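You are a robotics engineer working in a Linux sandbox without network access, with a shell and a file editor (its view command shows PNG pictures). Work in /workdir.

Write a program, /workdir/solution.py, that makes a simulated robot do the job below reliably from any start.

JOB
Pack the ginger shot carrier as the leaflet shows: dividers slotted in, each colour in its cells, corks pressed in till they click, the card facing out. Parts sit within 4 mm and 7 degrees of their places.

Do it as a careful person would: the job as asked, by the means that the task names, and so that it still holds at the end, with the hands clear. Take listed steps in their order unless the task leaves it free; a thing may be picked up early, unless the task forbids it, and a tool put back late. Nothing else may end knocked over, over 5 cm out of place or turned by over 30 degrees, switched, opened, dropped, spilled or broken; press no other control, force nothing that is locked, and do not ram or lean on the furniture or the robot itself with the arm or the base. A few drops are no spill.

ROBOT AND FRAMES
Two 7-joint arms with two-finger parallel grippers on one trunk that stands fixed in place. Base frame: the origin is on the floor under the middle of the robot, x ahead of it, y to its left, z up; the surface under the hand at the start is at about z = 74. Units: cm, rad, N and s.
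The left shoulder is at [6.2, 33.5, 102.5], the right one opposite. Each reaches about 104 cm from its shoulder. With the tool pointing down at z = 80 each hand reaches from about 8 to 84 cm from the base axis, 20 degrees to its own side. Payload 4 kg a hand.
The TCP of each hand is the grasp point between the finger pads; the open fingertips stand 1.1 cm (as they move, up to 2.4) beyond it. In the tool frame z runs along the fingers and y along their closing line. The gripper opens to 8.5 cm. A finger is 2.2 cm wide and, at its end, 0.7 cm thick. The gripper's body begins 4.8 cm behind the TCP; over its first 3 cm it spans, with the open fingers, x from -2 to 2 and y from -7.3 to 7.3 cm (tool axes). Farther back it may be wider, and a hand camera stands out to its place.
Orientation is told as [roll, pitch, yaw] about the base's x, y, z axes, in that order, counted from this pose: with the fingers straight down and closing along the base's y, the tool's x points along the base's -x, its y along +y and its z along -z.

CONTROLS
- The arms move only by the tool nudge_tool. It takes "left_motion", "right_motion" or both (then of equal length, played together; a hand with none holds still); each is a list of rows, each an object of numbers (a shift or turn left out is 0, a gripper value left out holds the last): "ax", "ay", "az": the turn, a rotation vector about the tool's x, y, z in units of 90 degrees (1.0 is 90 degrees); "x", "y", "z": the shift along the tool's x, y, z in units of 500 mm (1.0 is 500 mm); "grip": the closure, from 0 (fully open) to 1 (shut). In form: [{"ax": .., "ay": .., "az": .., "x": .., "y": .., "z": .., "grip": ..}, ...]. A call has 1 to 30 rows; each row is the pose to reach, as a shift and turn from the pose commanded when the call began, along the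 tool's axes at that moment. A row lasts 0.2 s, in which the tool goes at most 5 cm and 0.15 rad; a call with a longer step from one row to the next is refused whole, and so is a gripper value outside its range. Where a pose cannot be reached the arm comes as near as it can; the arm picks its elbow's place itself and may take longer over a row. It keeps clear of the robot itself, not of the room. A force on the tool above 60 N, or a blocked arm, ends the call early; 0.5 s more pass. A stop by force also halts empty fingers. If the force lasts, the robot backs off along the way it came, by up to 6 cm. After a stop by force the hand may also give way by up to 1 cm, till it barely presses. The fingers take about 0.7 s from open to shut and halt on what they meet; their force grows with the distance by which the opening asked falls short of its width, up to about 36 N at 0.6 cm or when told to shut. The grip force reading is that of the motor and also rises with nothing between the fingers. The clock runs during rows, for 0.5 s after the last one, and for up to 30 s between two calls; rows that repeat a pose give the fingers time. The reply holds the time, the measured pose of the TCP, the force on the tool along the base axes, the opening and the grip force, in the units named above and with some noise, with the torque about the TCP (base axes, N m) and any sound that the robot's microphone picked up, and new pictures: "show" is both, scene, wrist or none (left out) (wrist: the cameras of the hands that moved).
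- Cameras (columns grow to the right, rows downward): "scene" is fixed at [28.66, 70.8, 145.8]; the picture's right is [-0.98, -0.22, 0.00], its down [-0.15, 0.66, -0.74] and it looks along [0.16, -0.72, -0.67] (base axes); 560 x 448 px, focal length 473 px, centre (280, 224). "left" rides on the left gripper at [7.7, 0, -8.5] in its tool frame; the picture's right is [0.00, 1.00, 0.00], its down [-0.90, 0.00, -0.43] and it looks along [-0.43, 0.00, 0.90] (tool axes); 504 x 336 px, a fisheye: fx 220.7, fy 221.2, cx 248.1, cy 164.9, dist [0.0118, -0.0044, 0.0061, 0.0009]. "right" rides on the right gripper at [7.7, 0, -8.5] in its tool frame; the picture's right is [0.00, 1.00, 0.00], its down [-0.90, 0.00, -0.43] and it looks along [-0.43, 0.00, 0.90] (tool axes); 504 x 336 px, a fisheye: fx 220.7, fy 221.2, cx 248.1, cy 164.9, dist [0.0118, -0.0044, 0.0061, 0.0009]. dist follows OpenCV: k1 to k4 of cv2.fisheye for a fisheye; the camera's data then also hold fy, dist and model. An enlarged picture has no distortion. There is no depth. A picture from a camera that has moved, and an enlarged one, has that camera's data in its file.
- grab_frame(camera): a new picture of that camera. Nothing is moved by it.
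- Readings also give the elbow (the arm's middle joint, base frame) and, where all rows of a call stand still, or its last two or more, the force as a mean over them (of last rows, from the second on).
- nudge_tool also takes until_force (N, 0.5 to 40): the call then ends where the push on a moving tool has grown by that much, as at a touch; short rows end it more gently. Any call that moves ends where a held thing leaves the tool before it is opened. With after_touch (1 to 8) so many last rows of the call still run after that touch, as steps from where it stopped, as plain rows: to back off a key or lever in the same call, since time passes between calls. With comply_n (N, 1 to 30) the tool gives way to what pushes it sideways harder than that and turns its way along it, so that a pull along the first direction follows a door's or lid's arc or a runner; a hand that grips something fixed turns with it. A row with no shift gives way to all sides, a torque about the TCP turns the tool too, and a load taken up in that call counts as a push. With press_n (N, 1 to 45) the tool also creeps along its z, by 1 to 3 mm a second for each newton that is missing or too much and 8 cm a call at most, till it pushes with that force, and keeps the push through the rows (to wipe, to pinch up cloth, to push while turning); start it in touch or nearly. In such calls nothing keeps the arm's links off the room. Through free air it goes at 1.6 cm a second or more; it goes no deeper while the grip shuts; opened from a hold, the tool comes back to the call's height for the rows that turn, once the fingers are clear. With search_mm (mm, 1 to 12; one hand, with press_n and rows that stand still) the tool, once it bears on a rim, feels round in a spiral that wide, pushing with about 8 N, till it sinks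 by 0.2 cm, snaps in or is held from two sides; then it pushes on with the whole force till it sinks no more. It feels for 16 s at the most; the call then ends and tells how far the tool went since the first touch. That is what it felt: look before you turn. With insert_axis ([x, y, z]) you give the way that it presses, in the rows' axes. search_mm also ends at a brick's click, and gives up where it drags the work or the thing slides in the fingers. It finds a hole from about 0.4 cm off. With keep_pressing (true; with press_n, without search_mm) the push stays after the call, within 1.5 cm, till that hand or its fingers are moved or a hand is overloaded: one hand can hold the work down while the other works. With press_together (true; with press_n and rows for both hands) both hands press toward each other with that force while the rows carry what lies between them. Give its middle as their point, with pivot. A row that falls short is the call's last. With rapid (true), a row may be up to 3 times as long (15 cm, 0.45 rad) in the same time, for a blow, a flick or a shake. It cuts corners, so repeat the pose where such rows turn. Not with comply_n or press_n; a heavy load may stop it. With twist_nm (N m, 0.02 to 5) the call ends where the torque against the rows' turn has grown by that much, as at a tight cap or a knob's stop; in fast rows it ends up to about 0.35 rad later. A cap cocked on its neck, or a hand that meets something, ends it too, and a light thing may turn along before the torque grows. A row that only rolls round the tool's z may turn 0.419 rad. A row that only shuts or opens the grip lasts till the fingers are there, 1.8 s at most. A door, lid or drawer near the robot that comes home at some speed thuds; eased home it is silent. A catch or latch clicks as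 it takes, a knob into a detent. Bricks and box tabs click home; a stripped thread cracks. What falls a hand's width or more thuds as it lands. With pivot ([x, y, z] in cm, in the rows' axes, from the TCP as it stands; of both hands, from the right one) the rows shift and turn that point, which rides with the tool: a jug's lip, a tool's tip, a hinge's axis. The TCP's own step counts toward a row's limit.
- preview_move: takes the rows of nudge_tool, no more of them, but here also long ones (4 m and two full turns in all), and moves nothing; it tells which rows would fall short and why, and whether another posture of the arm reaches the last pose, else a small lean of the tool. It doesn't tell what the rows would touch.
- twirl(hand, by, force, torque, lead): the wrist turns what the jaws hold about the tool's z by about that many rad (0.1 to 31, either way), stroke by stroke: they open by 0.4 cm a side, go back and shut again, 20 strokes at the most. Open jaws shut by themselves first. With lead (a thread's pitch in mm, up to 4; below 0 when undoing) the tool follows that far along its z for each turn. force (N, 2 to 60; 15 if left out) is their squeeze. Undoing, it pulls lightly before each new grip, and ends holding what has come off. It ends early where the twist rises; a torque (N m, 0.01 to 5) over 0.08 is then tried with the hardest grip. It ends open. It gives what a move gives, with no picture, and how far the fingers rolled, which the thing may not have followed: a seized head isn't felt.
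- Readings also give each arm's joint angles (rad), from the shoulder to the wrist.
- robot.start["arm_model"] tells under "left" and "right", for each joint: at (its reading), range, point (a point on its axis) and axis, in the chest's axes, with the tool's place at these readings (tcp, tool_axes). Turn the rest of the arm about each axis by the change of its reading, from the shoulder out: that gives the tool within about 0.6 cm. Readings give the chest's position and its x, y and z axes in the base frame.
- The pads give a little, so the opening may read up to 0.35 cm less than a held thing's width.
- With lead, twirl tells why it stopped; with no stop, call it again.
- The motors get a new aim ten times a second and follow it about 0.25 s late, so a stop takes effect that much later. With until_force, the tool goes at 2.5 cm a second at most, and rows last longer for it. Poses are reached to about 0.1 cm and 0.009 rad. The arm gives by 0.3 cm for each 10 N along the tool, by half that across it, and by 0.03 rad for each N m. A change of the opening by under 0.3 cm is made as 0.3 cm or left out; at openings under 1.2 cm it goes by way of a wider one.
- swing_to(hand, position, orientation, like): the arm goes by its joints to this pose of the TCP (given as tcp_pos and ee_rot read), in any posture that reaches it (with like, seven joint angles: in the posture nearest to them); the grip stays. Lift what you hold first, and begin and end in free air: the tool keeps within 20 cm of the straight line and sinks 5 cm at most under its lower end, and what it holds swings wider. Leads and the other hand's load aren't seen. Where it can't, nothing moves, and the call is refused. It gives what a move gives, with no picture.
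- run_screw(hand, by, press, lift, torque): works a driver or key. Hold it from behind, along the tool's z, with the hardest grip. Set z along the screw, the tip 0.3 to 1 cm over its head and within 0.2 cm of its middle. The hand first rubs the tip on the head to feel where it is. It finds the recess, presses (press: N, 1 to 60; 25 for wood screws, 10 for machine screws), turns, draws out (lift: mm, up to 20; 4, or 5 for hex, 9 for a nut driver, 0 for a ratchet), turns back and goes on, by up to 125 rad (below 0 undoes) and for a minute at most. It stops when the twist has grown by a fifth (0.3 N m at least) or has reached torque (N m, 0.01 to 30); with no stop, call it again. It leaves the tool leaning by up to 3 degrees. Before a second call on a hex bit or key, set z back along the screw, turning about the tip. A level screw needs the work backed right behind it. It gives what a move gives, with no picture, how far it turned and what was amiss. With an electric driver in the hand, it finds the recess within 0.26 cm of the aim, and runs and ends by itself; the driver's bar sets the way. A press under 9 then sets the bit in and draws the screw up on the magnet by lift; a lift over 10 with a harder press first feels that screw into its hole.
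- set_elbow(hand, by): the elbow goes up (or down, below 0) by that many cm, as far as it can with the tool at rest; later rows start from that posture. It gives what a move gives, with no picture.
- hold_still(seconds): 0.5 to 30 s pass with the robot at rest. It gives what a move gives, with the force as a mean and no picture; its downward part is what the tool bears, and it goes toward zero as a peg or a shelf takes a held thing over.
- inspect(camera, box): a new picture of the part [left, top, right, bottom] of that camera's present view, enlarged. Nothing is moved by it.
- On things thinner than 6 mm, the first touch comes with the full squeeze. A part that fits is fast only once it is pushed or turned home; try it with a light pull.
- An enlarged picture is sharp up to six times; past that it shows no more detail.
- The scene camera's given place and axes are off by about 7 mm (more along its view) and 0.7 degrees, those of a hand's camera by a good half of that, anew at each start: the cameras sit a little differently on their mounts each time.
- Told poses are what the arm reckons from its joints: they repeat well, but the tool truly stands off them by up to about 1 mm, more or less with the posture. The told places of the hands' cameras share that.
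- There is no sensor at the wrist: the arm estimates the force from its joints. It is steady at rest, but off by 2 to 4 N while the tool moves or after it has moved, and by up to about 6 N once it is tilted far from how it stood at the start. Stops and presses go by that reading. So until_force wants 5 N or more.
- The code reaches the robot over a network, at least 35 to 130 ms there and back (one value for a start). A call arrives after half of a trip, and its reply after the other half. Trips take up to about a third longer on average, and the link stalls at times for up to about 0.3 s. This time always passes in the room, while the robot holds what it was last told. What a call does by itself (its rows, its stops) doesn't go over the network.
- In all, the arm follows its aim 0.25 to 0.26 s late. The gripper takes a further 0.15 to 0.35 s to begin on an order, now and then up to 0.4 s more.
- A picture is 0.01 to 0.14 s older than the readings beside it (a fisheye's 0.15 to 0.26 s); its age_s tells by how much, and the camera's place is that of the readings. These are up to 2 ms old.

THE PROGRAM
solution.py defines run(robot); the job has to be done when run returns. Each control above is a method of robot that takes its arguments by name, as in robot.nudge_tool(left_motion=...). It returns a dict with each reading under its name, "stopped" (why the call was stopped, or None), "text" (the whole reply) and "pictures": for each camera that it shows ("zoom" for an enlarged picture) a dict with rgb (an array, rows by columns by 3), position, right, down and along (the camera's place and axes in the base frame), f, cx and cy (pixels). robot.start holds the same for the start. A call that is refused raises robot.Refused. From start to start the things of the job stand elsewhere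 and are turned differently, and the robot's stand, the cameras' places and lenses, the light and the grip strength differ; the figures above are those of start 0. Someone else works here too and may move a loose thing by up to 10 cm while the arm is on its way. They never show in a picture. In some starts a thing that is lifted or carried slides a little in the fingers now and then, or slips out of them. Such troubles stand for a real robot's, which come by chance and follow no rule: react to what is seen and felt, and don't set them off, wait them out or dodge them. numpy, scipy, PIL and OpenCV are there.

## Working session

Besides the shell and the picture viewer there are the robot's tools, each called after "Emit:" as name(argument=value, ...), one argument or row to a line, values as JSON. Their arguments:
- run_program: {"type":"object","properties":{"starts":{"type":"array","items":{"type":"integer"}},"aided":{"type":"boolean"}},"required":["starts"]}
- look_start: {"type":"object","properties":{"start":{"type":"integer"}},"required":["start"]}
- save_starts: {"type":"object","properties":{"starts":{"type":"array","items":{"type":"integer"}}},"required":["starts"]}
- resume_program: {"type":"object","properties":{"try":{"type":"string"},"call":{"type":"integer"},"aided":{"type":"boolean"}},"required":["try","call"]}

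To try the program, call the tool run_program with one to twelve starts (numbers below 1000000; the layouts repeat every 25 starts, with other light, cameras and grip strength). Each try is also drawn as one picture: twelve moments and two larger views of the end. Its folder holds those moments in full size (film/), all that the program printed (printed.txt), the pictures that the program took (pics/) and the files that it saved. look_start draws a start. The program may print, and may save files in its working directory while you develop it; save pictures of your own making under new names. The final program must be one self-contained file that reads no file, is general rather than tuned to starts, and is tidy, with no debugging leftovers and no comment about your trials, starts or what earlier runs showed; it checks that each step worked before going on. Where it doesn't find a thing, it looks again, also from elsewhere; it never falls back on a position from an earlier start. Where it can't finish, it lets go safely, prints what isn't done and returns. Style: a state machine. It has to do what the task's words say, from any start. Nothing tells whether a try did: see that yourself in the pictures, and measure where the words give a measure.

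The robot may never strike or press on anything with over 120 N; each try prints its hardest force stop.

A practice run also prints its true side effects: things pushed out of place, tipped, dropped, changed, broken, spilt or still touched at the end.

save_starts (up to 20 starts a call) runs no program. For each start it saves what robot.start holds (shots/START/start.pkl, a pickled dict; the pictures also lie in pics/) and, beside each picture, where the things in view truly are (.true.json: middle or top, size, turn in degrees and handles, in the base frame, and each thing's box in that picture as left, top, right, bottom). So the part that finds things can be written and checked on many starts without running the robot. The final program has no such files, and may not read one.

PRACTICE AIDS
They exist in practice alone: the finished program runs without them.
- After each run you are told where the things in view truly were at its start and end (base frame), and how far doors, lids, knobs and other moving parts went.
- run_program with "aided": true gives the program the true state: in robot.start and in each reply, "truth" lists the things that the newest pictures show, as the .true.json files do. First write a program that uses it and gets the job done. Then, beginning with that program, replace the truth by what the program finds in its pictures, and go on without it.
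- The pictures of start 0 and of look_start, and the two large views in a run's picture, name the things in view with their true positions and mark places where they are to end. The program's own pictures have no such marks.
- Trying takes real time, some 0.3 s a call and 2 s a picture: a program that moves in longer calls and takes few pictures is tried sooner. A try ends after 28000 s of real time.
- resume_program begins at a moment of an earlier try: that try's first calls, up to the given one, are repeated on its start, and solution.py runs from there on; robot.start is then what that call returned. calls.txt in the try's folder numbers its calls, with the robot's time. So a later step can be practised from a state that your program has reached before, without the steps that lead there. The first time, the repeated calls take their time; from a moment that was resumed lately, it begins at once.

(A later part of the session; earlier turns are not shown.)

```bash
cd /workdir/dev && cat src/e_scene.py src/f_plan.py
```

```text
# ---------------------------------------------------------------------------- scene

STOCK = {SHORT: 2, HANDLE: 1, CARD: 1, GINGER: 2, TURMERIC: 2, BEETROOT: 2, CORK: 6}
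SURE = {SHORT: 0.5, HANDLE: 0.45, CARD: 0.45, GINGER: 0.35, TURMERIC: 0.35, BEETROOT: 0.35, CORK: 0.55}
CORK_ON_RIMS = 1.06                                # a cork's tilt on the rims of its cap and plug
FLAT = [1, 1, 0.01, 1e-3, 1e-3, 0.1]               # spreads for `fit`: a part on a known level
FREE = [1, 1, 0.3, 0.1, 0.1, 0.3]                  # a part that may lean


def find_crate(views, table_height):
    """The crate: a reddish block on the pale board, borne out by its edges."""
    spots = ground_grid((28, 72), (-30, 30), 1.0) + (table_height + 1) * Z
    sides = np.array([(a, b, 0) for a in (-1, 0, 1) for b in (-1, 0, 1) if a or b])
    inner, outer = sides * (CRATE_X - 1.5, CRATE_Y - 1.5, 0) + 3 * Z, sides * (CRATE_X + 3, CRATE_Y + 3, 0) + 3 * Z
    guesses = []
    for yaw in np.linspace(-0.6, 0.6, 13):
        spin = turn(yaw * Z)
        scores = scan(views, spots, inner @ spin.T, outer @ spin.T, (1, -1, -0.3))[0].clip(max=0.25).mean(1)
        guesses += [(scores[i], spots[i], yaw) for i in itertools.islice(peaks(spots, scores, 0.03, 3), 2)]
    guesses.sort(key=lambda guess: -guess[0])
    fits = [fit(Part(CRATE, placed(spot, yaw)), views, [2, 2, 1, 1e-4, 1e-4, 0.2], 2.0, finest=0.4)
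            for _, spot, yaw in guesses[:8]]
    return max((part for part in fits if part.match > 0.5), key=lambda part: part.match, default=None)


def hue_of(bottle, views):
    """The hue of a bottle's most colourful spots, in degrees."""
    points = bottle.frame(rings((0.6, 5.0), (0.6, 6.0), (0.6, 7.0), count=6))
    samples = np.vstack([view.sample(view.project(points)[None], 1.5)[0][view.shows(points)] for view in views])
    samples = samples[np.argsort(np.ptp(samples, axis=1))[len(samples) // 2:]]
    red, green, blue = np.exp(samples.T)
    hue = np.degrees(np.median(np.arctan2(np.sqrt(3) * (green - blue), 2 * red - green - blue)))
    return hue


def colour_of(bottle, views):
    hue = hue_of(bottle, views)
    return GINGER if hue > 40.5 else TURMERIC if hue > 18 else BEETROOT


class Scene:
    """What is known of the bench: the kit, the leaflet, and the loose and the packed parts."""

    def __init__(self, crate):
        self.origin = crate.frame      # of the board, in whose middle the crate stands at first
        self.crate, self.leaflet = crate, None
        self.loose, self.packed = [], []

    def parts(self, without=None):
        """Everything that may hide something from a camera."""
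        parts = [self.crate, self.leaflet, Part(FITTINGS, self.origin), *self.loose, *self.packed]
        return [part for part in parts if part not in (None, without)]

    def solids(self, without=None):
        """Everything that a hand must keep off, with the wall and what lies past the table's ends."""
        room = [TABLE, BOARD, RACK, box((48, 60), (-120, 120), (-1, 150))]
        room += [box((-22, 48), (s * 64, s * 120), (-1, 26)) for s in SIGNS]
        return ([solid.within(self.origin) for solid in room]
                + [solid for part in self.parts(without) for solid in part.solids])

    def ground(self, points):
        """The height of the table or the board under the points."""
        local = self.origin.inverse()(points)
        return self.origin.p[2] - (np.abs(local[..., :2]) > BOARD.half[:2]).any(-1)

    def missing(self, shape):
        return STOCK[shape] - sum(part.shape is shape for part in self.loose + self.packed)

    def views_of(self, part, views, count=4):
        """The views that show most of a part, largest first."""
        points = part.frame(part.shape.hulls[0][::3])
        others = [other for other in self.parts(part) if other.shape in (LEAFLET, HANDLE)]
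        shares = [view.shows(points, [s for other in others for s in other.solids]).mean() for view in views]
        rated = [(share * view.scale(part.middle), view) for share, view in zip(shares, views) if share > 0.5]
        return [view for _, view in sorted(rated, key=lambda pair: -pair[0])[:count]]

    def refit(self, part, views, spread=FLAT, reach=0.7, **options):
        return fit(part, views, spread, reach, self.parts(part), **options)

    def move_crate(self, frame):
        """Follow the crate, and all that is in it, to where it has been pushed."""
        change = placed(np.r_[frame.p[:2], self.origin.p[2]], frame.yaw) @ self.crate.frame.inverse()
        for part in [self.crate, *self.packed]:
            part.frame = change @ part.frame

    def find_leaflet(self, views):
        """The leaflet: a white sheet that leans back from the table."""
        spots = self.origin(ground_grid((16, 42), (-30, 30), 1.0) - Z)
        across, up = np.linspace(-19, 19, 7)[:, None] * Y, np.array([2, 5, 9])[:, None] * LEAFLET_LEAN
        inner = np.vstack([across + 0.8 * LEAFLET_LEAN, up + 20 * Y, up - 20 * Y])
        outer = np.vstack([across - 1.2 * X, up + 22.3 * Y, up - 22.3 * Y])
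        guesses = []
        for yaw in self.origin.yaw + np.linspace(-0.5, 0.5, 17):
            spin = turn(yaw * Z)
            scores = scan(views, spots, inner @ spin.T, outer @ spin.T, LEAFLET.tint)[0].clip(max=0.25).mean(1)
            guesses.append((scores.max(), Part(LEAFLET, placed(spots[scores.argmax()] + 0.4 * Z, yaw))))
        found = fit(max(guesses, key=lambda guess: guess[0])[1], views, [2, 2, 0.3, 1e-3, 0.05, 0.1], 1.5, finest=0.2)
        self.leaflet = found if found.match > 0.5 else self.leaflet

    def drop_absent(self, views):
        """Forget the loose parts that are no longer where they were."""
        for part in list(self.loose):
            near = self.views_of(part, views)
            if len(near) > 1:
                found = self.refit(part, near)
                part.frame, part.match = found.frame, found.match
                if found.match < SURE[part.shape]:
                    self.loose.remove(part)

    def take_stock(self, views, barren=()):
        """Find the parts that are missing, except near the barren spots."""
        self.find_plates(views)
        searches = [(TURMERIC, (GINGER, TURMERIC)), (BEETROOT, (BEETROOT,)), (CORK, (CORK,))]
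        for lying, (model, kinds) in itertools.product((False, True), searches):
            if any(self.missing(kind) > 0 for kind in kinds):
                self.find_round(views, model, kinds, lying, barren)

    def is_free(self, part):
        return all(np.linalg.norm(part.middle - other.middle) > 2.2 for other in self.loose + self.packed)

    def find_plates(self, views):
        """Look in each stand for the dividers and the card."""
        for stand in STANDS:
            foot = self.origin @ Frame(stand.frame.p * (1, 1, 0))
            guesses = [Part(shape, foot) for shape in PLATES if self.missing(shape) > 0]
            fits = [self.refit(guess, near, reach=0.5) for guess in guesses
                    if self.is_free(guess) and (near := self.views_of(guess, views))]
            best = max(fits, key=lambda part: part.match, default=None)
            if best and best.match > SURE[best.shape]:
                self.loose.append(best)

    def find_round(self, views, model, kinds, lying, barren):
        """Find missing bottles or corks: blobs of the model's tint that its outline fits."""
        heights, radii = ((1.9, 1.1), (1.0, 2.2)) if model is CORK else ((2.0,) if lying else (6.0,), (0.5, 3.2))
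        spots = self.origin(ground_grid((-22, 38), (-60, 60), 0.5))
        for spot in barren:
            spots = spots[np.linalg.norm((spots - spot)[:, :2], axis=1) > 3]
        spots[:, 2] = self.ground(spots)
        scores = np.max([np.sort(scan(views, spots, *(rings((radius, height), count=8) for radius in radii),
                                      model.tint, self.parts())[0], axis=1)[:, 2] for height in heights], axis=0)
        for blob in itertools.islice(peaks(spots, scores, 0.05, 2.0), 10 if lying else 24):
            part = self.identify(model, spots[blob], views, lying)
            if part and part.shape in kinds and self.missing(part.shape) > 0:
                self.loose.append(part)
            if all(self.missing(kind) <= 0 for kind in kinds):
                return

    def identify(self, model, spot, views, lying):
        """The bottle or cork that stands, or else lies, at a spot, if the views bear one out."""
        upright = resting(model, spot)
        views = self.views_of(upright, views)
        if len(views) < 2 or not self.is_free(upright):
            return None
        guesses = [upright]
        if model is CORK:
            guesses.append(resting(model, spot, tilt=np.pi))
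            if RACK.within(self.origin).distance(spot[None])[0] < 0.1:
                guesses.append(resting(model, spot + (2 * RACK.half[2] - PLUG_LENGTH) * Z))
        if lying:
            guesses += [resting(model, spot, yaw, tilt) for yaw in np.linspace(0, 2 * np.pi, 12, endpoint=False)
                        for tilt in ((np.pi / 2, CORK_ON_RIMS) if model is CORK else (np.pi / 2,))]
        reach = 0.9 if model is CORK else 2.0
        rough = [self.refit(guess, views[:3], [1, 1, 1e-3, 1e-3, 1e-3, 0.3], reach, finest=0.3) for guess in guesses]
        rough.sort(key=lambda part: -part.evidence)
        fits = [self.refit(part, views, FREE, 0.4) for part in rough[:4]]
        fits = [part for part, guess in zip(fits, rough) if abs(part.lowest - guess.lowest) < 0.45]
        best = max(fits, key=lambda part: part.evidence, default=None)
        if not best or best.match < SURE[model] + (0 if lying else 0.15) or not self.is_free(best):
            return None
        if not lying and best.frame.tilt > 0.12:
            return None
        if min(best.frame.tilt, np.pi - best.frame.tilt) < 0.12:
            level = placed(best.frame.p, tilt=np.pi * round(best.frame.tilt / np.pi))
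            best = self.refit(replace(best, frame=level), views, [1, 1, 0.3, 1e-3, 1e-3, 1e-3], 0.2)
        best.shape = CORK if model is CORK else colour_of(best, views)
        best.studied = not lying
        return best


def resting(shape, spot, yaw=0.0, tilt=0.0, turned=None):
    """A part with its middle over a spot and its lowest point on it."""
    part = Part(shape, placed((0, 0, 0), yaw, tilt) if turned is None else Frame(R=turned))
    part.frame = part.frame.shifted(spot - np.r_[part.middle[:2], part.lowest])
    return part


# ---------------------------------------------------------------------------- planning

STEEPEST = 1.0            # the most that a hand leans near the table
HOVER = 6.0               # how far above its grasp a hand stops to look
YAW_CHANGES = np.array(sorted(np.arange(-5, 7) * np.pi / 6, key=abs))


def hand_balls(opening):
    """Balls (x, y, z, radius) in the tool's frame that cover the hand, the bulky parts with room to spare."""
    tip, half = fingertip(opening), opening / 2
    finger = [(x, half + out, tip - up, radius) for up, out, radius, width in (
        (0.35, 0.35, 0.36, 0.8), (1.0, 0.42, 0.43, 0.75), (1.8, 0.55, 0.56, 0.6), (2.6, 0.7, 0.7, 0.5),
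        (3.4, 0.8, 0.8, 0.4), (4.3, 1.6, 1.0, 0.5), (5.2, 2.2, 1.05, 0.7), (5.2, 0.6, 1.0, 1.0))
        for x in (-width, 0, width)]
    finger += [(x, y, z, 1.3) for x in (-0.8, 0.8) for z in (-4.6, -6.2, -7.8)
               for y in (1.0, 3.0, 5.0 + opening / 7.5)]
    body = [(0, 0, z, 4.3) for z in range(-11, -18, -3)] + [(0, 0, z, 5.5) for z in range(-22, -35, -4)]
    body += [(8.2, 0, -9.9, 2.4), (5.5, 0, -11.5, 2.2)] + [(-4.6, y, z, 1.9) for y in (-1, 1) for z in (-9.3, -11.7)]
    body += [(x, y, -15.4, 2.6) for x in (4.5, 6.8) for y in (-3.2, 0, 3.2)]
    return np.array(finger + [(x, -y, z, r) for x, y, z, r in finger] + body)


def held_balls(shape, hold):
    """Points on a held part, as balls in the tool's frame."""
    points = np.vstack([along_lines(hull, np.roll(hull, -1, axis=0), 1.5)[0] for hull in shape.hulls])
    return np.c_[hold(points), np.zeros(len(points))]


def clearance(balls, poses, solids, enough=3.0):
    """The least gap between the solids and the balls, which ride on the tool through the poses."""
    centres = np.vstack([tool_frame(pose)(balls[:, :3]) for pose in poses])
    return gap_between(centres, np.tile(balls[:, 3], len(poses)), solids, enough)


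def gap_between(centres, radii, solids, enough=3.0):
    for solid in solids:
        near = np.linalg.norm(centres - solid.frame.p, axis=1) - radii < np.linalg.norm(solid.half) + enough
        if near.any():
            enough = min(enough, (solid.distance(centres[near]) - radii[near]).min())
    return enough


@dataclass
class Grasp:
    hold: Frame           # the part's frame in the tool's
    pose: np.ndarray
    width: float
    opening: float
    cost: float

    @property
    def release(self):
        return min(self.opening, self.width + 0.9)


@dataclass
class Plan:
    arm: Arm
    part: Part
    grasp: Grasp
    goal: Frame           # where the part is to be let go
    goal_yaw: float       # of the hand, with its winding
    packs: bool           # whether the goal is the part's place in the crate


def signed_tilt(frame, yaw):
    """How far a frame's z leans toward the direction `yaw`."""
    return np.arctan2(frame.R[:2, 2] @ (np.cos(yaw), np.sin(yaw)), frame.R[2, 2])


def grasps(part, ground, pitches):
    """Ways to take a part with the fingers closing level: plates by their faces, the others across their axis."""
    frame, axis = part.frame, part.frame.R[:, 2]
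    if part.shape in PLATES:
        yaws = frame.yaw + np.array([-np.pi / 2, np.pi / 2])
        top, width = part.shape.hulls[0].max(0)[2], 2 * part.shape.hulls[0].max(0)[0]
        depth, best, shifts = {SHORT: (2.2, 0, (0, -1.5, 1.5, 3, -3)), HANDLE: (2.2, -1.5, (-1.5, -3, 0, 3)),
                               CARD: (0.9, 0, (0, -1.5, 1.5))}[part.shape]
        holds = [(frame((0, 0, top)), shift, depth, width, width + spare, abs(shift - best) / 3 + 0.3 * (spare < 1))
                 for shift in shifts for spare in (1.6, 0.9)]
    else:
        standing = abs(axis[2]) > 0.995
        yaws = (np.linspace(0, 2 * np.pi, 24, endpoint=False) if standing
                else np.arctan2(axis[1], axis[0]) + np.array([0, np.pi]))
        height, depth, width = ((1.9, 0.65, 2 * CAP_RADIUS) if part.shape is CORK
                                else (8.5, 0.9, 2 * NECK_RADIUS) if axis[2] > 0.9 and max(map(abs, pitches)) < 0.1
                                else (8.8, 0.7, 2 * NECK_RADIUS) if axis[2] > 0.9 else (4.2, 0.9, 2 * BOTTLE_RADIUS))
        holds = [(frame(height * Z), 0, depth, width, width + spare, 0.3 * (spare < 1)) for spare in (1.6, 0.9)]
    for yaw, pitch, (contact, shift, depth, width, opening, cost) in itertools.product(yaws, pitches, holds):
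        pose = np.r_[contact, 0, pitch, yaw]
        tool = tool_frame(pose).R
        pose[:3] += shift * np.array([np.cos(yaw), np.sin(yaw), 0]) + (depth - fingertip(width)) * tool[:, 2]
        pose[2] += max(0, ground + 0.22 - (contact[2] - depth * np.cos(pitch) - 1.1 * abs(np.sin(pitch))))
        yield Grasp(tool_frame(pose).inverse() @ frame, pose, width, opening, cost + abs(pitch))


class Planner:
    """Finds grasps and routes that keep the hand and the arm clear of the scene."""

    def __init__(self, arms):
        self.arms, self.scene = arms, None
        self.robot_solids = {arm: [] for arm in arms}
        for arm in arms:
            parked = PARK_POSE * arm.mirror
            _, _, points = arm.chain.forward(np.array(PARK_POSTURE))
            column = rod(points[1] - 30 * Z, points[1], 6.5)
            body = [rod(points[1], points[3], 9), rod(points[3], points[5], 9), rod(points[5], parked[:3] + 8 * Z, 11)]
            for other in arms:
                self.robot_solids[other] += [column] + body * (other is not arm)

    def solids(self, arm, without=None):
        return self.robot_solids[arm] + (self.scene.solids(without) if self.scene else [])

    def route(self, start, goal, balls, solids, shoulder=None):
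        """Waypoints up, across and down; given a shoulder, the ways up and down slant toward it where it is far.

        The way across lies above the height of a bottle, since loose things may have been moved.
        """
        if np.linalg.norm((goal - start)[:2]) < 1.5 and np.abs(goal - start)[3:].max() < 0.15:
            return [goal]
        floor = self.scene.origin.p[2] + BOTTLE_HEIGHT + 1 if self.scene else 0
        lows = [pose[2] + max(0, floor - (tool_frame(pose)(balls[:, :3])[:, 2] - balls[:, 3]).min())
                for pose in (start, goal)]
        for height in min(lows) + np.arange(0, 36, 2.0):
            legs = []
            for pose, low in zip((start, goal), lows):
                top = moved(pose, (max(height, low) - pose[2]) * Z)
                inward = np.zeros(3) if shoulder is None else (shoulder - pose[:3]) * (1, 1, 0)
                pull = np.clip(np.linalg.norm(inward) - 54, 0, 10)
                legs.append([moved(pose, min(3.2, top[2] - pose[2]) * Z), moved(top, pull * unit(inward))] if pull else [top])
            way = legs[0] + legs[1][::-1]
            poses = [way[0]] + [pose for leg in zip(way, way[1:]) for pose in steps(*leg, 2.0)]
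            if clearance(balls, poses, solids, 1.3) > 1.2:
                return [pose for before, pose in zip([start] + way, way + [goal]) if not np.allclose(before, pose)]
        return None

    def follow(self, arm, joints, waypoints, solids):
        """The arm's joints at the end of the waypoints; None if it can't follow them or its forearm isn't clear."""
        forearm = []
        for start, goal in zip(waypoints, waypoints[1:]):
            for pose in steps(start, goal, 7.0, 0.25):
                joints = arm.chain.track(joints, tool_frame(pose))
                if joints is None:
                    return None
                forearm.append(np.linspace(*arm.chain.forward(joints)[2][[3, 5]], 5))
        centres = np.vstack(forearm)
        return joints if gap_between(centres, np.full(len(centres), 6.0), solids, 1.0) > 0 else None

    def travel(self, arm, start, joints, goal, balls, solids, beyond=()):
        """Waypoints to a pose, in whichever winding of the wrist gets there and on by the shifts `beyond`."""
        change = wrap(goal[5] - start[5])
        yaws = start[5] + np.array([change, change - 2 * np.pi * np.sign(change)])
        for yaw, shoulder in itertools.product(yaws, (None, arm.chain.points[1])):
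            if abs(joints[6] - arm.mirror[5] * (yaw - start[5])) > 4.2:
                continue
            wound = np.r_[goal[:5], yaw]
            waypoints = self.route(start, wound, balls, solids, shoulder)
            if waypoints is None:
                continue
            end = self.follow(arm, joints, [start, *waypoints, *(moved(wound, shift) for shift in beyond)], solids)
            if end is not None:
                return waypoints, end
        return None, None

    def clear_grasps(self, arm, part, pitches, yaw_now):
        """The grasps that the hand can come down to, the best first."""
        solids, rated = self.solids(arm, part), []
        solids = [solid for solid in solids if solid.distance(part.middle[None])[0] < 45]
        for grasp in grasps(part, float(self.scene.ground(part.middle)), pitches):
            balls = hand_balls(grasp.opening)
            gap = clearance(balls, [grasp.pose], solids, 1.5)
            if gap > 0.12:
                grasp.cost += 0.4 * (1.5 - gap) ** 2 + 0.05 * abs(wrap(grasp.pose[5] - yaw_now))
                rated.append(grasp)
        for grasp in sorted(rated, key=lambda grasp: grasp.cost):
            way_down = [moved(grasp.pose, height * Z) for height in np.arange(1, 14, 1.5)]
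            if clearance(hand_balls(grasp.opening), way_down, solids, 0.2) > 0.12:
                yield grasp

    def reach(self, arm, start, joints, grasp):
        """The grasp as the wrist winds to it, and the joints there; None if it is out of reach."""
        waypoints, joints = self.travel(arm, start, joints, moved(grasp.pose, HOVER * Z),
                                        hand_balls(grasp.opening), self.solids(arm), [-HOVER * Z])
        return waypoints and (replace(grasp, pose=np.r_[grasp.pose[:5], waypoints[-1][5]]), joints)

    def deliver(self, arm, part, grasp, joints, goal, rise):
        """The hand's pose and the joints with the part at a goal; None if there is no clear way."""
        solids = self.solids(arm, part)
        pose = tool_pose(goal @ grasp.hold.inverse())
        way_down = [moved(pose, height * Z) for height in np.arange(0, rise + 8, 1.5)]
        if clearance(hand_balls(grasp.release), way_down, solids, 0.2) < 0.05:
            return None
        balls = np.vstack([hand_balls(grasp.width), held_balls(part.shape, grasp.hold)])
        waypoints, joints = self.travel(arm, grasp.pose, joints, moved(pose, rise * Z), balls, solids,
                                        [-rise * Z, 4 * Z])
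        return waypoints and (moved(waypoints[-1], (4 - rise) * Z), joints)

    def packing(self, arm, part, place):
        """A plan that takes a standing part to its place in the crate."""
        target = self.scene.crate.frame @ place.frame.shifted(place.drop * Z)
        for pitches in ((0,), (-0.3, 0.3, -0.55, 0.55)):
            for grasp in itertools.islice(self.clear_grasps(arm, part, pitches, arm.aim[5]), 24):
                reached = self.reach(arm, arm.aim, arm.joints, grasp)
                if not reached:
                    continue
                grasp, joints = reached
                if part.shape in PLATES:
                    goals = [target] + [target @ placed((0, 0, 0), np.pi)] * (part.shape is not CARD)
                    goals.sort(key=lambda goal: abs(wrap(goal.yaw - part.frame.yaw)))
                else:
                    outward = self.scene.crate.frame.yaw + np.pi * (place.frame.p[0] > 0)
                    goals = [Frame(target.p, self.righted(grasp, yaw, 0.0)[0]) for yaw in (outward, outward + np.pi)]
                for goal in goals:
                    if end := self.deliver(arm, part, grasp, joints, goal, place.rise):
                        return Plan(arm, part, grasp, goal, end[0][5], True)
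        return None

    @staticmethod
    def righted(grasp, yaw, tilt):
        """A held part's axes with the hand at a yaw and pitched till the part has that tilt; and that pitch."""
        now = signed_tilt(tool_frame(grasp.pose) @ grasp.hold, grasp.pose[5])
        pitch = min((grasp.pose[4] + wrap(s * tilt - now) for s in SIGNS), key=abs)
        return tool_frame(np.array([0, 0, 0, 0, pitch, yaw])).R @ grasp.hold.R, pitch

    def free_spots(self, arm, part, away_from=None):
        """Spots on the board with room round them and handy for the arm, the best first."""
        scene = self.scene
        spots = scene.origin(ground_grid((-15, 11), (-36, 37), 2.0))
        room = np.min([solid.distance(spots + 0.7 * Z) for other in scene.parts(part) for solid in other.solids]
                      + [RACK.within(scene.origin).distance(spots)], axis=0)
        if away_from is not None:
            room = np.minimum(room, np.linalg.norm((spots - away_from)[:, :2], axis=1) - 6)
        span = np.linalg.norm((spots - arm.chain.points[1])[:, :2], axis=1)
        scores = (np.minimum(room, 11) - 0.4 * np.maximum(np.abs(span - 44) - 6, 0)
                  - 0.08 * np.linalg.norm(spots - part.middle, axis=1))
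        scores[room < part.radius * (part.frame.tilt > 0.5) + 3.5] = -np.inf
        return [spots[i] for i in itertools.islice(peaks(spots, scores, -99, 5.0), 8)]

    def setting_down(self, arm, part, tilt, away_from=None):
        """A plan that sets a bottle or cork on a free spot with the given tilt, from where it can be taken on."""
        spots = self.free_spots(arm, part, away_from)
        for grasp in itertools.islice(self.turning_grasps(arm, part, tilt, arm.aim[5]), 8):
            reached = self.reach(arm, arm.aim, arm.joints, grasp)
            if not reached:
                continue
            grasp, joints = reached
            for spot, change in itertools.product(spots, YAW_CHANGES):
                laid = resting(part.shape, spot + 0.05 * Z, turned=self.righted(grasp, grasp.pose[5] + change, tilt)[0])
                end = self.deliver(arm, part, grasp, joints, laid.frame, 2.0)
                if end and (tilt < 0.1 or self.can_turn(arm, part, laid, *end)):
                    return Plan(arm, part, grasp, laid.frame, end[0][5], False)
        return None

    def turning_grasps(self, arm, part, tilt, yaw_now):
        """The clear grasps from which the hand can bring a part to a tilt without leaning too far."""
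        half = abs(part.frame.tilt - tilt) / 2
        pitches = sorted({round(s * half + extra, 2) for s in SIGNS for extra in (0, -0.2, 0.2, -0.45, 0.45)})
        rated = [(max(abs(grasp.pose[4]), abs(self.righted(grasp, 0, tilt)[1])), grasp) for grasp in
                 self.clear_grasps(arm, part, [pitch for pitch in pitches if abs(pitch) <= STEEPEST], yaw_now)]
        rated.sort(key=lambda pair: 3 * pair[0] + pair[1].cost - abs(pair[1].pose[4]))
        return [grasp for lean, grasp in rated if lean <= STEEPEST]

    def can_turn(self, arm, part, laid, pose, joints):
        """Whether the part, once it lies so, can be taken for its next turn toward upright."""
        kept, part.frame = part.frame, laid.frame
        options = self.turning_grasps(arm, part, tilts_for(part)[0], pose[5])[:3]
        possible = any(self.reach(arm, pose, joints, grasp) for grasp in options)
        part.frame = kept
        return possible


def tilts_for(part):
    """How to set a part down: a quarter turn nearer to upright, or else as it is."""
    quarters = round(part.frame.tilt / (np.pi / 2))
    return [quarter * np.pi / 2 for quarter in (quarters - 1, quarters) if quarter >= 0]
```

```bash
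cd /workdir/dev && cat src/g_job.py
```

```text
# ---------------------------------------------------------------------------- the job

SURVEY_HEIGHT = 30.0      # of the hand over the board: above the leaflet and all else
ENTRY_GAP = 0.5           # a part is lined up this far above where it enters
IN_HAND = [0.1, 0.04, 0.4, 0.003, 0.04, 0.003]    # spreads for `fit`: a part slides down along the pads and swings
ENTRY_OFFSETS = [(0, 0), (0, 0), (0, 0.08), (0, -0.08), (0.07, 0), (-0.07, 0), (0, 0.16), (0, -0.16)]   # across, along
CALIBRATION_SIGHTS = [    # the left hand's yaw, pitch and roll, and how far it stands to its own side
    (0.1, 0, 0, 24), (0.1, 0, 0.25, 0), (0.1, -0.3, -0.2, 0), (0.3, 0, 0, -15), (1.57, 0.1, 0, 0),
    (3.1, -0.1, 0, 0), (3.1, 0, 0, 24)]
SLIPPED = "the held thing left"


@dataclass(eq=False)
class Place:
    shape: Shape
    frame: Frame              # of the packed part, in the crate's axes
    depth: float              # how far the part goes in
    seat: "Place" = None      # a cork's bottle
    drop: float = 0.0         # the part is let go this far above its place
    ahead: float = 0.0        # its hold is measured this far in front of the crate, over the bare board
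    part: Part = None
    tries: int = 0

    @property
    def rise(self):
        return self.depth - self.drop + (2.0 if self.seat else ENTRY_GAP + 0.7)


def leaflet_places():
    """The places in the leaflet's order. Ginger stands on the left, seen from the card's side."""
    floor = CRATE_FLOOR * Z
    shorts = [Place(SHORT, placed(floor + s * CELL / 2 * Y, np.pi / 2), CRATE_TOP - CRATE_FLOOR) for s in SIGNS]
    bottles = [Place(shape, Frame(floor + CELL * (row * X + column * Y)), SHORT_HEIGHT)
               for shape, column in zip(BOTTLES, (1, 0, -1)) for row in (0.5, -0.5)]
    corks = [Place(CORK, bottle.frame.shifted((BOTTLE_HEIGHT - PLUG_LENGTH) * Z), PLUG_LENGTH, bottle)
             for bottle in bottles]
    card = Place(CARD, Frame((HOLDER_X, 0, HOLDER_LEDGE)), HOLDER_TOP - HOLDER_LEDGE, drop=1.75, ahead=1.6)
    return [*shorts, Place(HANDLE, Frame(floor), SHORT_HEIGHT), *bottles, *corks, card]


def apart(shape, one, other):
    """How far any point of a shape lies between two of its frames."""
    return np.linalg.norm(one(shape.hulls[0]) - other(shape.hulls[0]), axis=1).max()


def in_place(part, nominal):
    middle = part.shape.hulls[0].mean(0)
    return np.linalg.norm(part.frame(middle) - nominal(middle)) < 0.4 and part.frame.tilt < 0.1


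class State(enum.Enum):
    FIND_CRATE = enum.auto()
    SURVEY = enum.auto()
    SEARCH = enum.auto()
    STUDY = enum.auto()
    CHOOSE = enum.auto()
    GRASP = enum.auto()
    CARRY = enum.auto()
    SET_DOWN = enum.auto()
    INSERT = enum.auto()
    PUT_BACK = enum.auto()
    CHECK = enum.auto()
    FINISH = enum.auto()
    DONE = enum.auto()


class Slipped(Exception):
    """The held part has left the fingers."""


class Packer:
    """The state machine: each state is a method of its name that returns the next state."""

    def __init__(self, robot):
        readings = dict(robot.start)
        self.robot = robot
        self.arms = [Arm(robot, side, readings) for side in ("left", "right")]
        self.planner = Planner(self.arms)
        self.places = leaflet_places()
        self.scene = None
        self.busy = None          # the arm that isn't parked
        self.plan = None
        self.hold = None          # the held part's frame in the tool's
        self.taken_at = None      # the hand's pose when it took that part
        self.views, self.barren = [], []      # the last survey or search, and the spots ruled out in it
        self.lost_at = None
        self.surveys = 0

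    def run(self):
        state = State.FIND_CRATE
        while state is not State.DONE:
            try:
                state = getattr(self, state.name.lower())()
            except Slipped:
                state = self.after_slip()

    @property
    def place(self):
        return next((place for place in self.places if not place.part), None)

    # ---- moving

    def park(self, arm):
        """Take an arm out of the way, and put its elbow back up."""
        parked = PARK_POSE * arm.mirror
        waypoints, _ = self.planner.travel(arm, arm.aim, arm.joints, parked, hand_balls(arm.opening),
                                           self.planner.solids(arm))
        stop = arm.move(*waypoints or [moved(arm.aim, max(parked[2] - arm.aim[2], 0) * Z)])
        if stop or np.abs(wrap(arm.joints - PARK_POSTURE)).max() > 0.5:
            arm.reset_posture()
        self.busy = None

    def go(self, arm, pose, beyond=(), opening=None):
        """Travel to a pose by a clear route, if there is one that lets the arm go on by the shifts `beyond`."""
        part = self.plan.part if self.hold else None
        balls = hand_balls(opening or arm.opening)
        if part:
            balls = np.vstack([balls, held_balls(part.shape, self.hold)])
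        waypoints, _ = self.planner.travel(arm, arm.aim, arm.joints, pose, balls,
                                           self.planner.solids(arm, part), beyond)
        if not waypoints:
            return False
        if self.busy not in (arm, None):
            self.park(self.busy)
        self.busy = arm
        if len(waypoints) > 1 and np.allclose(waypoints[0][:2], arm.aim[:2]):
            self.checked(arm.move(waypoints.pop(0), stride=2.0 if part else 4.8))
        return not self.checked(arm.move(*waypoints, opening=opening, stride=3.5 if part else 4.8, settle=True))

    def checked(self, stop):
        """The reason for a stop, unless it is that the held part is gone."""
        if self.hold and (SLIPPED in (stop or "") or self.plan.arm.opening < self.plan.grasp.width / 2 - 0.2):
            raise Slipped
        return stop

    def arms_for(self, point):
        return sorted(self.arms, key=lambda arm: np.linalg.norm(point - arm.chain.points[1]) - 8 * (arm is self.busy))

    def sight(self, arm, poses, target, radius):
        """A picture of a target from the first of the poses that the arm can get to, or None."""
        for pose in poses:
            way_down = [moved(pose, height * Z) for height in range(0, 16, 2)]
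            if clearance(hand_balls(arm.opening), way_down, self.planner.solids(arm)) > 1.5 and self.go(arm, pose):
                return arm.look(target, radius)
        return None

    def look_round(self, target, radius, distance, facing=None):
        """Pictures of a spot from several sides; if it can be, with the hand's yaw near `facing`."""
        for arm, farther in itertools.product(self.arms_for(target), (0, 7)):
            yaws = (arm.aim[5] if facing is None else facing) + YAW_CHANGES
            views = [self.sight(arm, [arm.sight_pose(target, distance + farther, yaw, pitch, roll) for yaw in yaws],
                                target, radius) for pitch, roll in ((0.1, 0.3), (0.1, -0.3), (-0.35, 0))]
            views = [view for view in views if view]
            if len(views) > 1:
                return views
        return []

    # ---- finding things

    def find_crate(self):
        """Find the crate, and calibrate each hand's camera on it."""
        table_height = 74.0
        for arm in self.arms:
            arm.move(moved(arm.aim, max(PARK_POSE[2] - arm.aim[2], 0) * Z))
        for arm in sorted(self.arms, key=lambda arm: -abs(arm.aim[1])):
            arm.reset_posture()
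        crate, views = None, []
        for arm, (x, y) in itertools.product(self.arms, ((48, 20), (48, -2), (60, 10), (36, 10))):
            if not crate and self.go(arm, np.array([x, y, PARK_POSE[2], 0, 0, np.pi / 2]) * arm.mirror):
                views.append(arm.look(np.array([x, 0, table_height]), 28))
                crate = find_crate(views, table_height) if len(views) > 1 else None
        if not crate:
            return State.FINISH
        left, right = self.arms
        crate = self.calibrate(left, crate)
        right.offset = self.calibrate(right, crate).frame.p - crate.frame.p
        right.aim = moved(right.aim, -right.offset)
        self.scene = self.planner.scene = Scene(crate)
        return State.SURVEY

    def calibrate(self, arm, crate):
        """Fit the crate and the mounting of the arm's camera to pictures from several sides."""
        middle, side = crate.frame(3 * Z), arm.mirror[5]
        views = [self.sight(arm, [moved(arm.sight_pose(middle, 26, side * yaw, pitch, side * roll), side * shift * Y)
                                  for shift in (aside, aside + 5)], middle, 11.5)
                 for yaw, pitch, roll, aside in CALIBRATION_SIGHTS]
        views = [view for view in views if view]
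        for reach in (1.5, 0.2):
            crate = fit(crate, views, [2, 2, 1, 1e-4, 1e-4, 0.1], reach, calibrate=True)
        return crate

    def survey(self):
        """Look over the whole table, each time from other places."""
        origin, views = self.scene.origin, []
        yaw, shift = np.pi / 2 + (0, -1.0, 1.0)[self.surveys % 3], (0, 7, -4)[self.surveys % 3]
        for arm in sorted(self.arms, key=lambda arm: arm is not self.busy):
            for index, across in enumerate((-2, 12, 26, 40, 54)):
                row = origin((0, arm.mirror[1] * (across + shift), 0))
                stations = [np.array([x, row[1] + 3 * arm.mirror[1], row[2] + SURVEY_HEIGHT, 0, 0, yaw * arm.mirror[5]])
                            for x in ((46, 38), (58, 52, 44))[index % 2]]
                if any(self.go(arm, station) for station in stations):
                    views += [arm.look(row + ahead * X, 17) for ahead in (-5, 20)]
        self.surveys += 1
        if not self.scene.leaflet:
            self.scene.find_leaflet(views)
        self.scene.drop_absent(views)
        self.views, self.barren = views, []
        return State.STUDY

    def search(self):
        """Look round the spot where a part was lost."""
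        self.views, self.barren = self.look_round(self.lost_at, 16, 30), []
        self.scene.drop_absent(self.views)
        return State.STUDY

    def study(self):
        """Take stock, and look closely at one part that seems not to stand upright."""
        scene = self.scene
        scene.take_stock(self.views, self.barren)
        doubtful = [part for part in scene.loose if not part.studied]
        if not doubtful:
            complete = all(scene.missing(shape) <= 0 for shape in STOCK)
            self.surveys *= not complete
            return State.CHOOSE if complete or self.surveys >= 3 else State.SURVEY
        spot = doubtful[0].middle
        views = self.look_round(spot, doubtful[0].radius + 4, 21)
        scene.loose = [part for part in scene.loose if part.studied]
        scene.take_stock(views)
        for part in scene.loose:
            part.studied |= np.linalg.norm(part.middle - spot) < part.radius + 2
        self.barren.append(spot)
        return State.STUDY

    def lose(self, part):
        """Give a part up as gone from where it was."""
        self.scene.loose = [other for other in self.scene.loose if other is not part]
        self.lost_at = part.middle
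        self.lost_at[2] = self.scene.ground(self.lost_at) + 2
        return State.SEARCH

    def after_slip(self):
        arm, part = self.plan.arm, self.plan.part
        print(f"The {part.shape.name} slipped out of the fingers.")
        part.frame, self.hold = arm.frame @ self.hold, None
        arm.move(moved(arm.aim, 8 * Z))
        return self.lose(part)

    # ---- packing

    def choose(self):
        """Plan how to fill the next place: at once, or by first turning or moving a part."""
        place = self.place
        if not place or place.tries >= 12:
            return State.FINISH
        place.tries += 1
        for _ in range(2):
            self.plan = next((plan for plan in self.plans_for(place) if plan), None)
            if self.plan:
                return State.GRASP
            if self.busy:
                self.park(self.busy)
        return State.SURVEY if place.tries < 3 else State.FINISH

    def plans_for(self, place):
        """Plans toward filling a place, the most direct first; None for each that doesn't work out."""
        planner, scene = self.planner, self.scene
        parts = [part for part in scene.loose if part.shape is place.shape]
        parts.sort(key=lambda part: np.linalg.norm(part.middle - scene.crate.middle))
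        yield from self.plans_with(parts, place)
        for part in parts:
            near = [other for other in scene.loose if other.shape not in PLATES
                    and 0 < np.linalg.norm(other.middle - part.middle) < 15]
            near.sort(key=lambda other: np.linalg.norm(other.middle - part.middle))
            for count, other in enumerate(near, 1):
                loose, scene.loose = scene.loose, [kept for kept in scene.loose if kept not in near[:count]]
                in_the_way = any(self.plans_with([part], place))
                scene.loose = loose
                if in_the_way:
                    yield from (planner.setting_down(arm, other, tilt, part.middle)
                                for tilt in tilts_for(other) for arm in self.arms_for(other.middle))

    def plans_with(self, parts, place):
        """Plans that pack one of the parts, else that turn one toward upright, else that carry one to more room."""
        pairs = [(arm, part) for part in parts for arm in self.arms_for(part.middle)]
        yield from (self.planner.packing(arm, part, place) for arm, part in pairs if part.frame.tilt < 0.3)
        if place.shape not in PLATES:
            for step in (0, 1):
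                yield from (self.planner.setting_down(arm, part, tilt)
                            for arm, part in pairs for tilt in tilts_for(part)[step:step + 1])

    def grasp(self):
        """Come down round the part, looking twice that it is still there, and close the fingers."""
        arm, part, grasp = self.plan.arm, self.plan.part, self.plan.grasp
        if not self.go(arm, moved(grasp.pose, HOVER * Z), [-HOVER * Z], grasp.opening):
            self.park(arm)
            return State.CHOOSE
        hover = arm.aim.copy()
        pose = moved(hover, grasp.pose[:3] - hover[:3])
        for guards in ({"until_force": 6}, {}):
            seen = self.scene.refit(part, [arm.look(part.middle, part.radius + 1.5)])
            shift = seen.middle - part.middle
            if seen.match < SURE[part.shape] or np.linalg.norm(shift) > 0.8:
                arm.move(hover)
                return self.lose(part)
            part.frame = seen.frame if part.frame.tilt % np.pi > 0.1 else part.frame.shifted(shift)
            pose = moved(pose, shift)
            if arm.move(pose, settle=True, **guards):
                arm.move(hover)
                return self.lose(part)
        arm.grip(0)
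        if not -0.45 < arm.opening - grasp.width < 0.3 or arm.opening < 0.05:
            arm.grip(grasp.opening)
            arm.move(hover)
            return self.lose(part)
        hold = arm.frame.inverse() @ part.frame
        self.hold = grasp.hold = hold.shifted(-hold(part.shape.hulls[0].mean(0))[1] * Y)
        self.taken_at = arm.pose
        return State.CARRY

    def carry(self):
        plan, arm = self.plan, self.plan.arm
        rise = self.place.rise if plan.packs else 2.0
        pose = tool_pose(plan.goal.shifted(rise * Z) @ self.hold.inverse(), plan.goal_yaw)
        if not self.go(arm, pose, [-rise * Z]):
            return State.PUT_BACK
        return State.INSERT if plan.packs else State.SET_DOWN

    def measure_hold(self, views):
        """See how the part sits in the fingers, starting from where it last clearly slid to."""
        part, grasp, tool = self.plan.part, self.plan.grasp, views[0].tool
        pads = placed(tool(1.5 * Z), tool.yaw)
        for _ in range(3):
            part.frame = tool @ grasp.hold
            seen = self.scene.refit(part, views, IN_HAND, 0.7, about=pads, finest=0.06)
            if seen.match < SURE[part.shape]:
                break
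            self.hold = tool.inverse() @ seen.frame
            if apart(part.shape, self.hold, grasp.hold) < 0.35:
                break
            grasp.hold = self.hold
        part.frame = tool @ self.hold

    def release(self, lift):
        arm, part = self.plan.arm, self.plan.part
        part.frame, self.hold = arm.frame @ self.hold, None
        arm.grip(self.plan.grasp.release)
        arm.move(moved(arm.aim, lift * Z), stride=2.0, settle=True)

    def set_down(self):
        """Lower the part onto the board at the planned tilt and let go."""
        plan, arm, part = self.plan, self.plan.arm, self.plan.part
        self.measure_hold([arm.look(arm.frame(self.hold.p), part.radius + 2)])
        grasp = replace(plan.grasp, hold=self.hold, pose=arm.aim)
        goal = Part(part.shape, plan.goal)
        turned = self.planner.righted(grasp, arm.aim[5], plan.goal.tilt)[0]
        laid = resting(part.shape, np.r_[goal.middle[:2], goal.lowest], turned=turned)
        pose = tool_pose(laid.frame @ self.hold.inverse(), arm.aim[5])
        self.checked(arm.move(moved(pose, 0.6 * Z), stride=1.0))
        self.checked(arm.move(moved(pose, -0.15 * Z), stride=0.15, until_force=5))
        self.release(HOVER)
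        part.frame = laid.frame
        seen = self.scene.refit(part, [arm.look(part.middle, part.radius + 1.5)])
        part.frame = seen.frame
        return State.CHOOSE if seen.match > SURE[part.shape] + 0.1 else self.lose(part)

    def seated_frame(self, views):
        """Where the held part belongs, as these views have it."""
        scene, place, part = self.scene, self.place, self.plan.part
        if place.seat:
            bottle = scene.refit(place.seat.part, views, [0.2, 0.2, 0.02, 1e-3, 1e-3, 1e-3], 0.5, finest=0.06)
            spot = bottle.frame((BOTTLE_HEIGHT - PLUG_LENGTH) * Z)
        else:
            crate = scene.refit(scene.crate, views, [0.2, 0.2, 0.04, 1e-4, 1e-4, 0.01], 0.5, finest=0.06)
            if crate.match > 0.45:
                scene.move_crate(crate.frame)
            target = scene.crate.frame @ place.frame
            if part.shape in PLATES:
                return target @ placed((0, 0, 0), np.pi * (abs(wrap(target.yaw - part.frame.yaw)) > np.pi / 2))
            spot = target.p
        return Frame(spot, turn(np.cross(part.frame.R[:, 2], Z)) @ part.frame.R)

    def look_at_work(self):
        """Pictures of the held part and what lies under it; of a plate, also of its nearer corner."""
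        arm, shape = self.plan.arm, self.plan.part.shape
        frame = arm.frame @ self.hold
        if shape not in PLATES:
            return [arm.look(frame(Z), 4 if shape is CORK else 7)]
        corner = max(shape.hulls[0][shape.hulls[0][:, 2] == 0], key=lambda point: self.hold(point)[0])
        return [arm.look(frame(corner), 3), arm.look(frame(2 * Z), 12)]

    def line_up(self, height, offset):
        """Bring the held part over its place, or that far beside it; gives the hand's height with it seated."""
        arm, place = self.plan.arm, self.place
        tolerance = 0.025 if place.shape in PLATES else 0.06
        if place.ahead:
            self.checked(arm.move(moved(arm.aim, self.scene.crate.frame.R @ (-place.ahead * X)), settle=True))
        for look in range(1 if place.ahead else 3):
            views = self.look_at_work()
            self.measure_hold(views)
            seated = tool_pose(self.seated_frame(views) @ Frame((*offset, 0)) @ self.hold.inverse(), arm.aim[5])
            goal = moved(seated, height * Z)
            error = tool_frame(goal)(self.hold.p) - arm.frame(self.hold.p)
            if look and np.abs(error[:2]).max() < 1.6 * tolerance and abs(goal[5] - arm.pose[5]) < tolerance / 6:
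                break
            self.checked(arm.home_in(goal, self.hold.p, tolerance))
        return seated[2]

    def insert(self):
        """Line the part up, lower it by feel, and let go once it is seated."""
        arm, place = self.plan.arm, self.place
        for offset in ENTRY_OFFSETS:
            seated = self.line_up(place.depth + (1.5 if place.seat else ENTRY_GAP), offset)
            above = arm.pose
            if self.push_home(seated):
                self.release(HOVER)
                return State.CHECK
            self.checked(arm.move(moved(above, 0.7 * Z), stride=1.0, settle=True))
        return State.PUT_BACK

    def sink_to(self, height, force, stride=0.5):
        """Lower the hand to a height; says whether it got there without a push of that force."""
        arm = self.plan.arm
        return not self.checked(arm.move(np.r_[arm.pose[:2], height, arm.pose[3:]], stride=stride, until_force=force))

    def push_home(self, height):
        """Lower the lined-up part till the hand is at that height; says whether it is then seated."""
        arm, place = self.plan.arm, self.place
        if place.shape is CORK:
            self.sink_to(height + 0.9, 8)
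            return any(sound in heard for heard in map(arm.press_down, (28, 38)) for sound in ("snap", "click"))
        if place.shape in PLATES:
            entry = height + (place.depth if place.shape is CARD else CRATE_TOP - CRATE_FLOOR)
            if not self.sink_to(entry - 0.9, 6, 0.15):
                return False
            if place.shape is CARD:
                return True
            before = self.hold
            self.measure_hold(self.look_at_work())
            if apart(place.shape, before, self.hold) > 0.5:
                return False
        if not self.sink_to(height + 0.6, 10):
            return False
        self.sink_to(height - 0.3, 6, 0.15)
        return True

    def put_back(self):
        """Return a part that can't be packed to where it was taken from."""
        arm, part = self.plan.arm, self.plan.part
        if self.go(arm, moved(self.taken_at, 3 * Z)):
            self.checked(arm.home_in(np.r_[moved(self.taken_at, 2 * Z)[:5], arm.aim[5]], self.hold.p, 0.03))
        self.sink_to(self.taken_at[2], 6, 0.3)
        self.release(HOVER)
        return self.lose(part)

    def check(self):
        """See that the part sits in its place: from above and, if in doubt, from other sides."""
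        scene, place, part = self.scene, self.place, self.plan.part
        nominal = scene.crate.frame @ place.frame
        part.frame = Frame(np.r_[part.frame.p[:2], nominal.p[2]], nominal.R)
        for doubt in (False, True):
            if doubt or part.shape in PLATES:
                views = self.look_round(part.middle, part.radius + 2, 24, nominal.yaw if part.shape in PLATES else None)
            else:
                views = [self.plan.arm.look(part.middle, part.radius + 1.5)]
            seen = scene.refit(part, views, [0.15, 0.15, 0.1 + 0.4 * doubt, 0.02, 0.02, 0.02], 0.5)
            if seen.match > SURE[part.shape] and in_place(seen, nominal):
                part.frame = Frame(np.r_[seen.frame.p[:2], nominal.p[2]], nominal.R)
                scene.loose.remove(part)
                scene.packed.append(part)
                place.part = part
                return State.CHOOSE
        return self.lose(part)

    def finish(self):
        """Let go, take the hands clear and say how the job stands."""
        if self.hold:
            self.release(HOVER)
        if self.busy:
            self.park(self.busy)
        undone = [place.shape.name for place in self.places if not place.part]
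        print("Not packed: " + ", ".join(undone) if undone else "The carrier is packed.")
        return State.DONE


def run(robot):
    Packer(robot).run()
```

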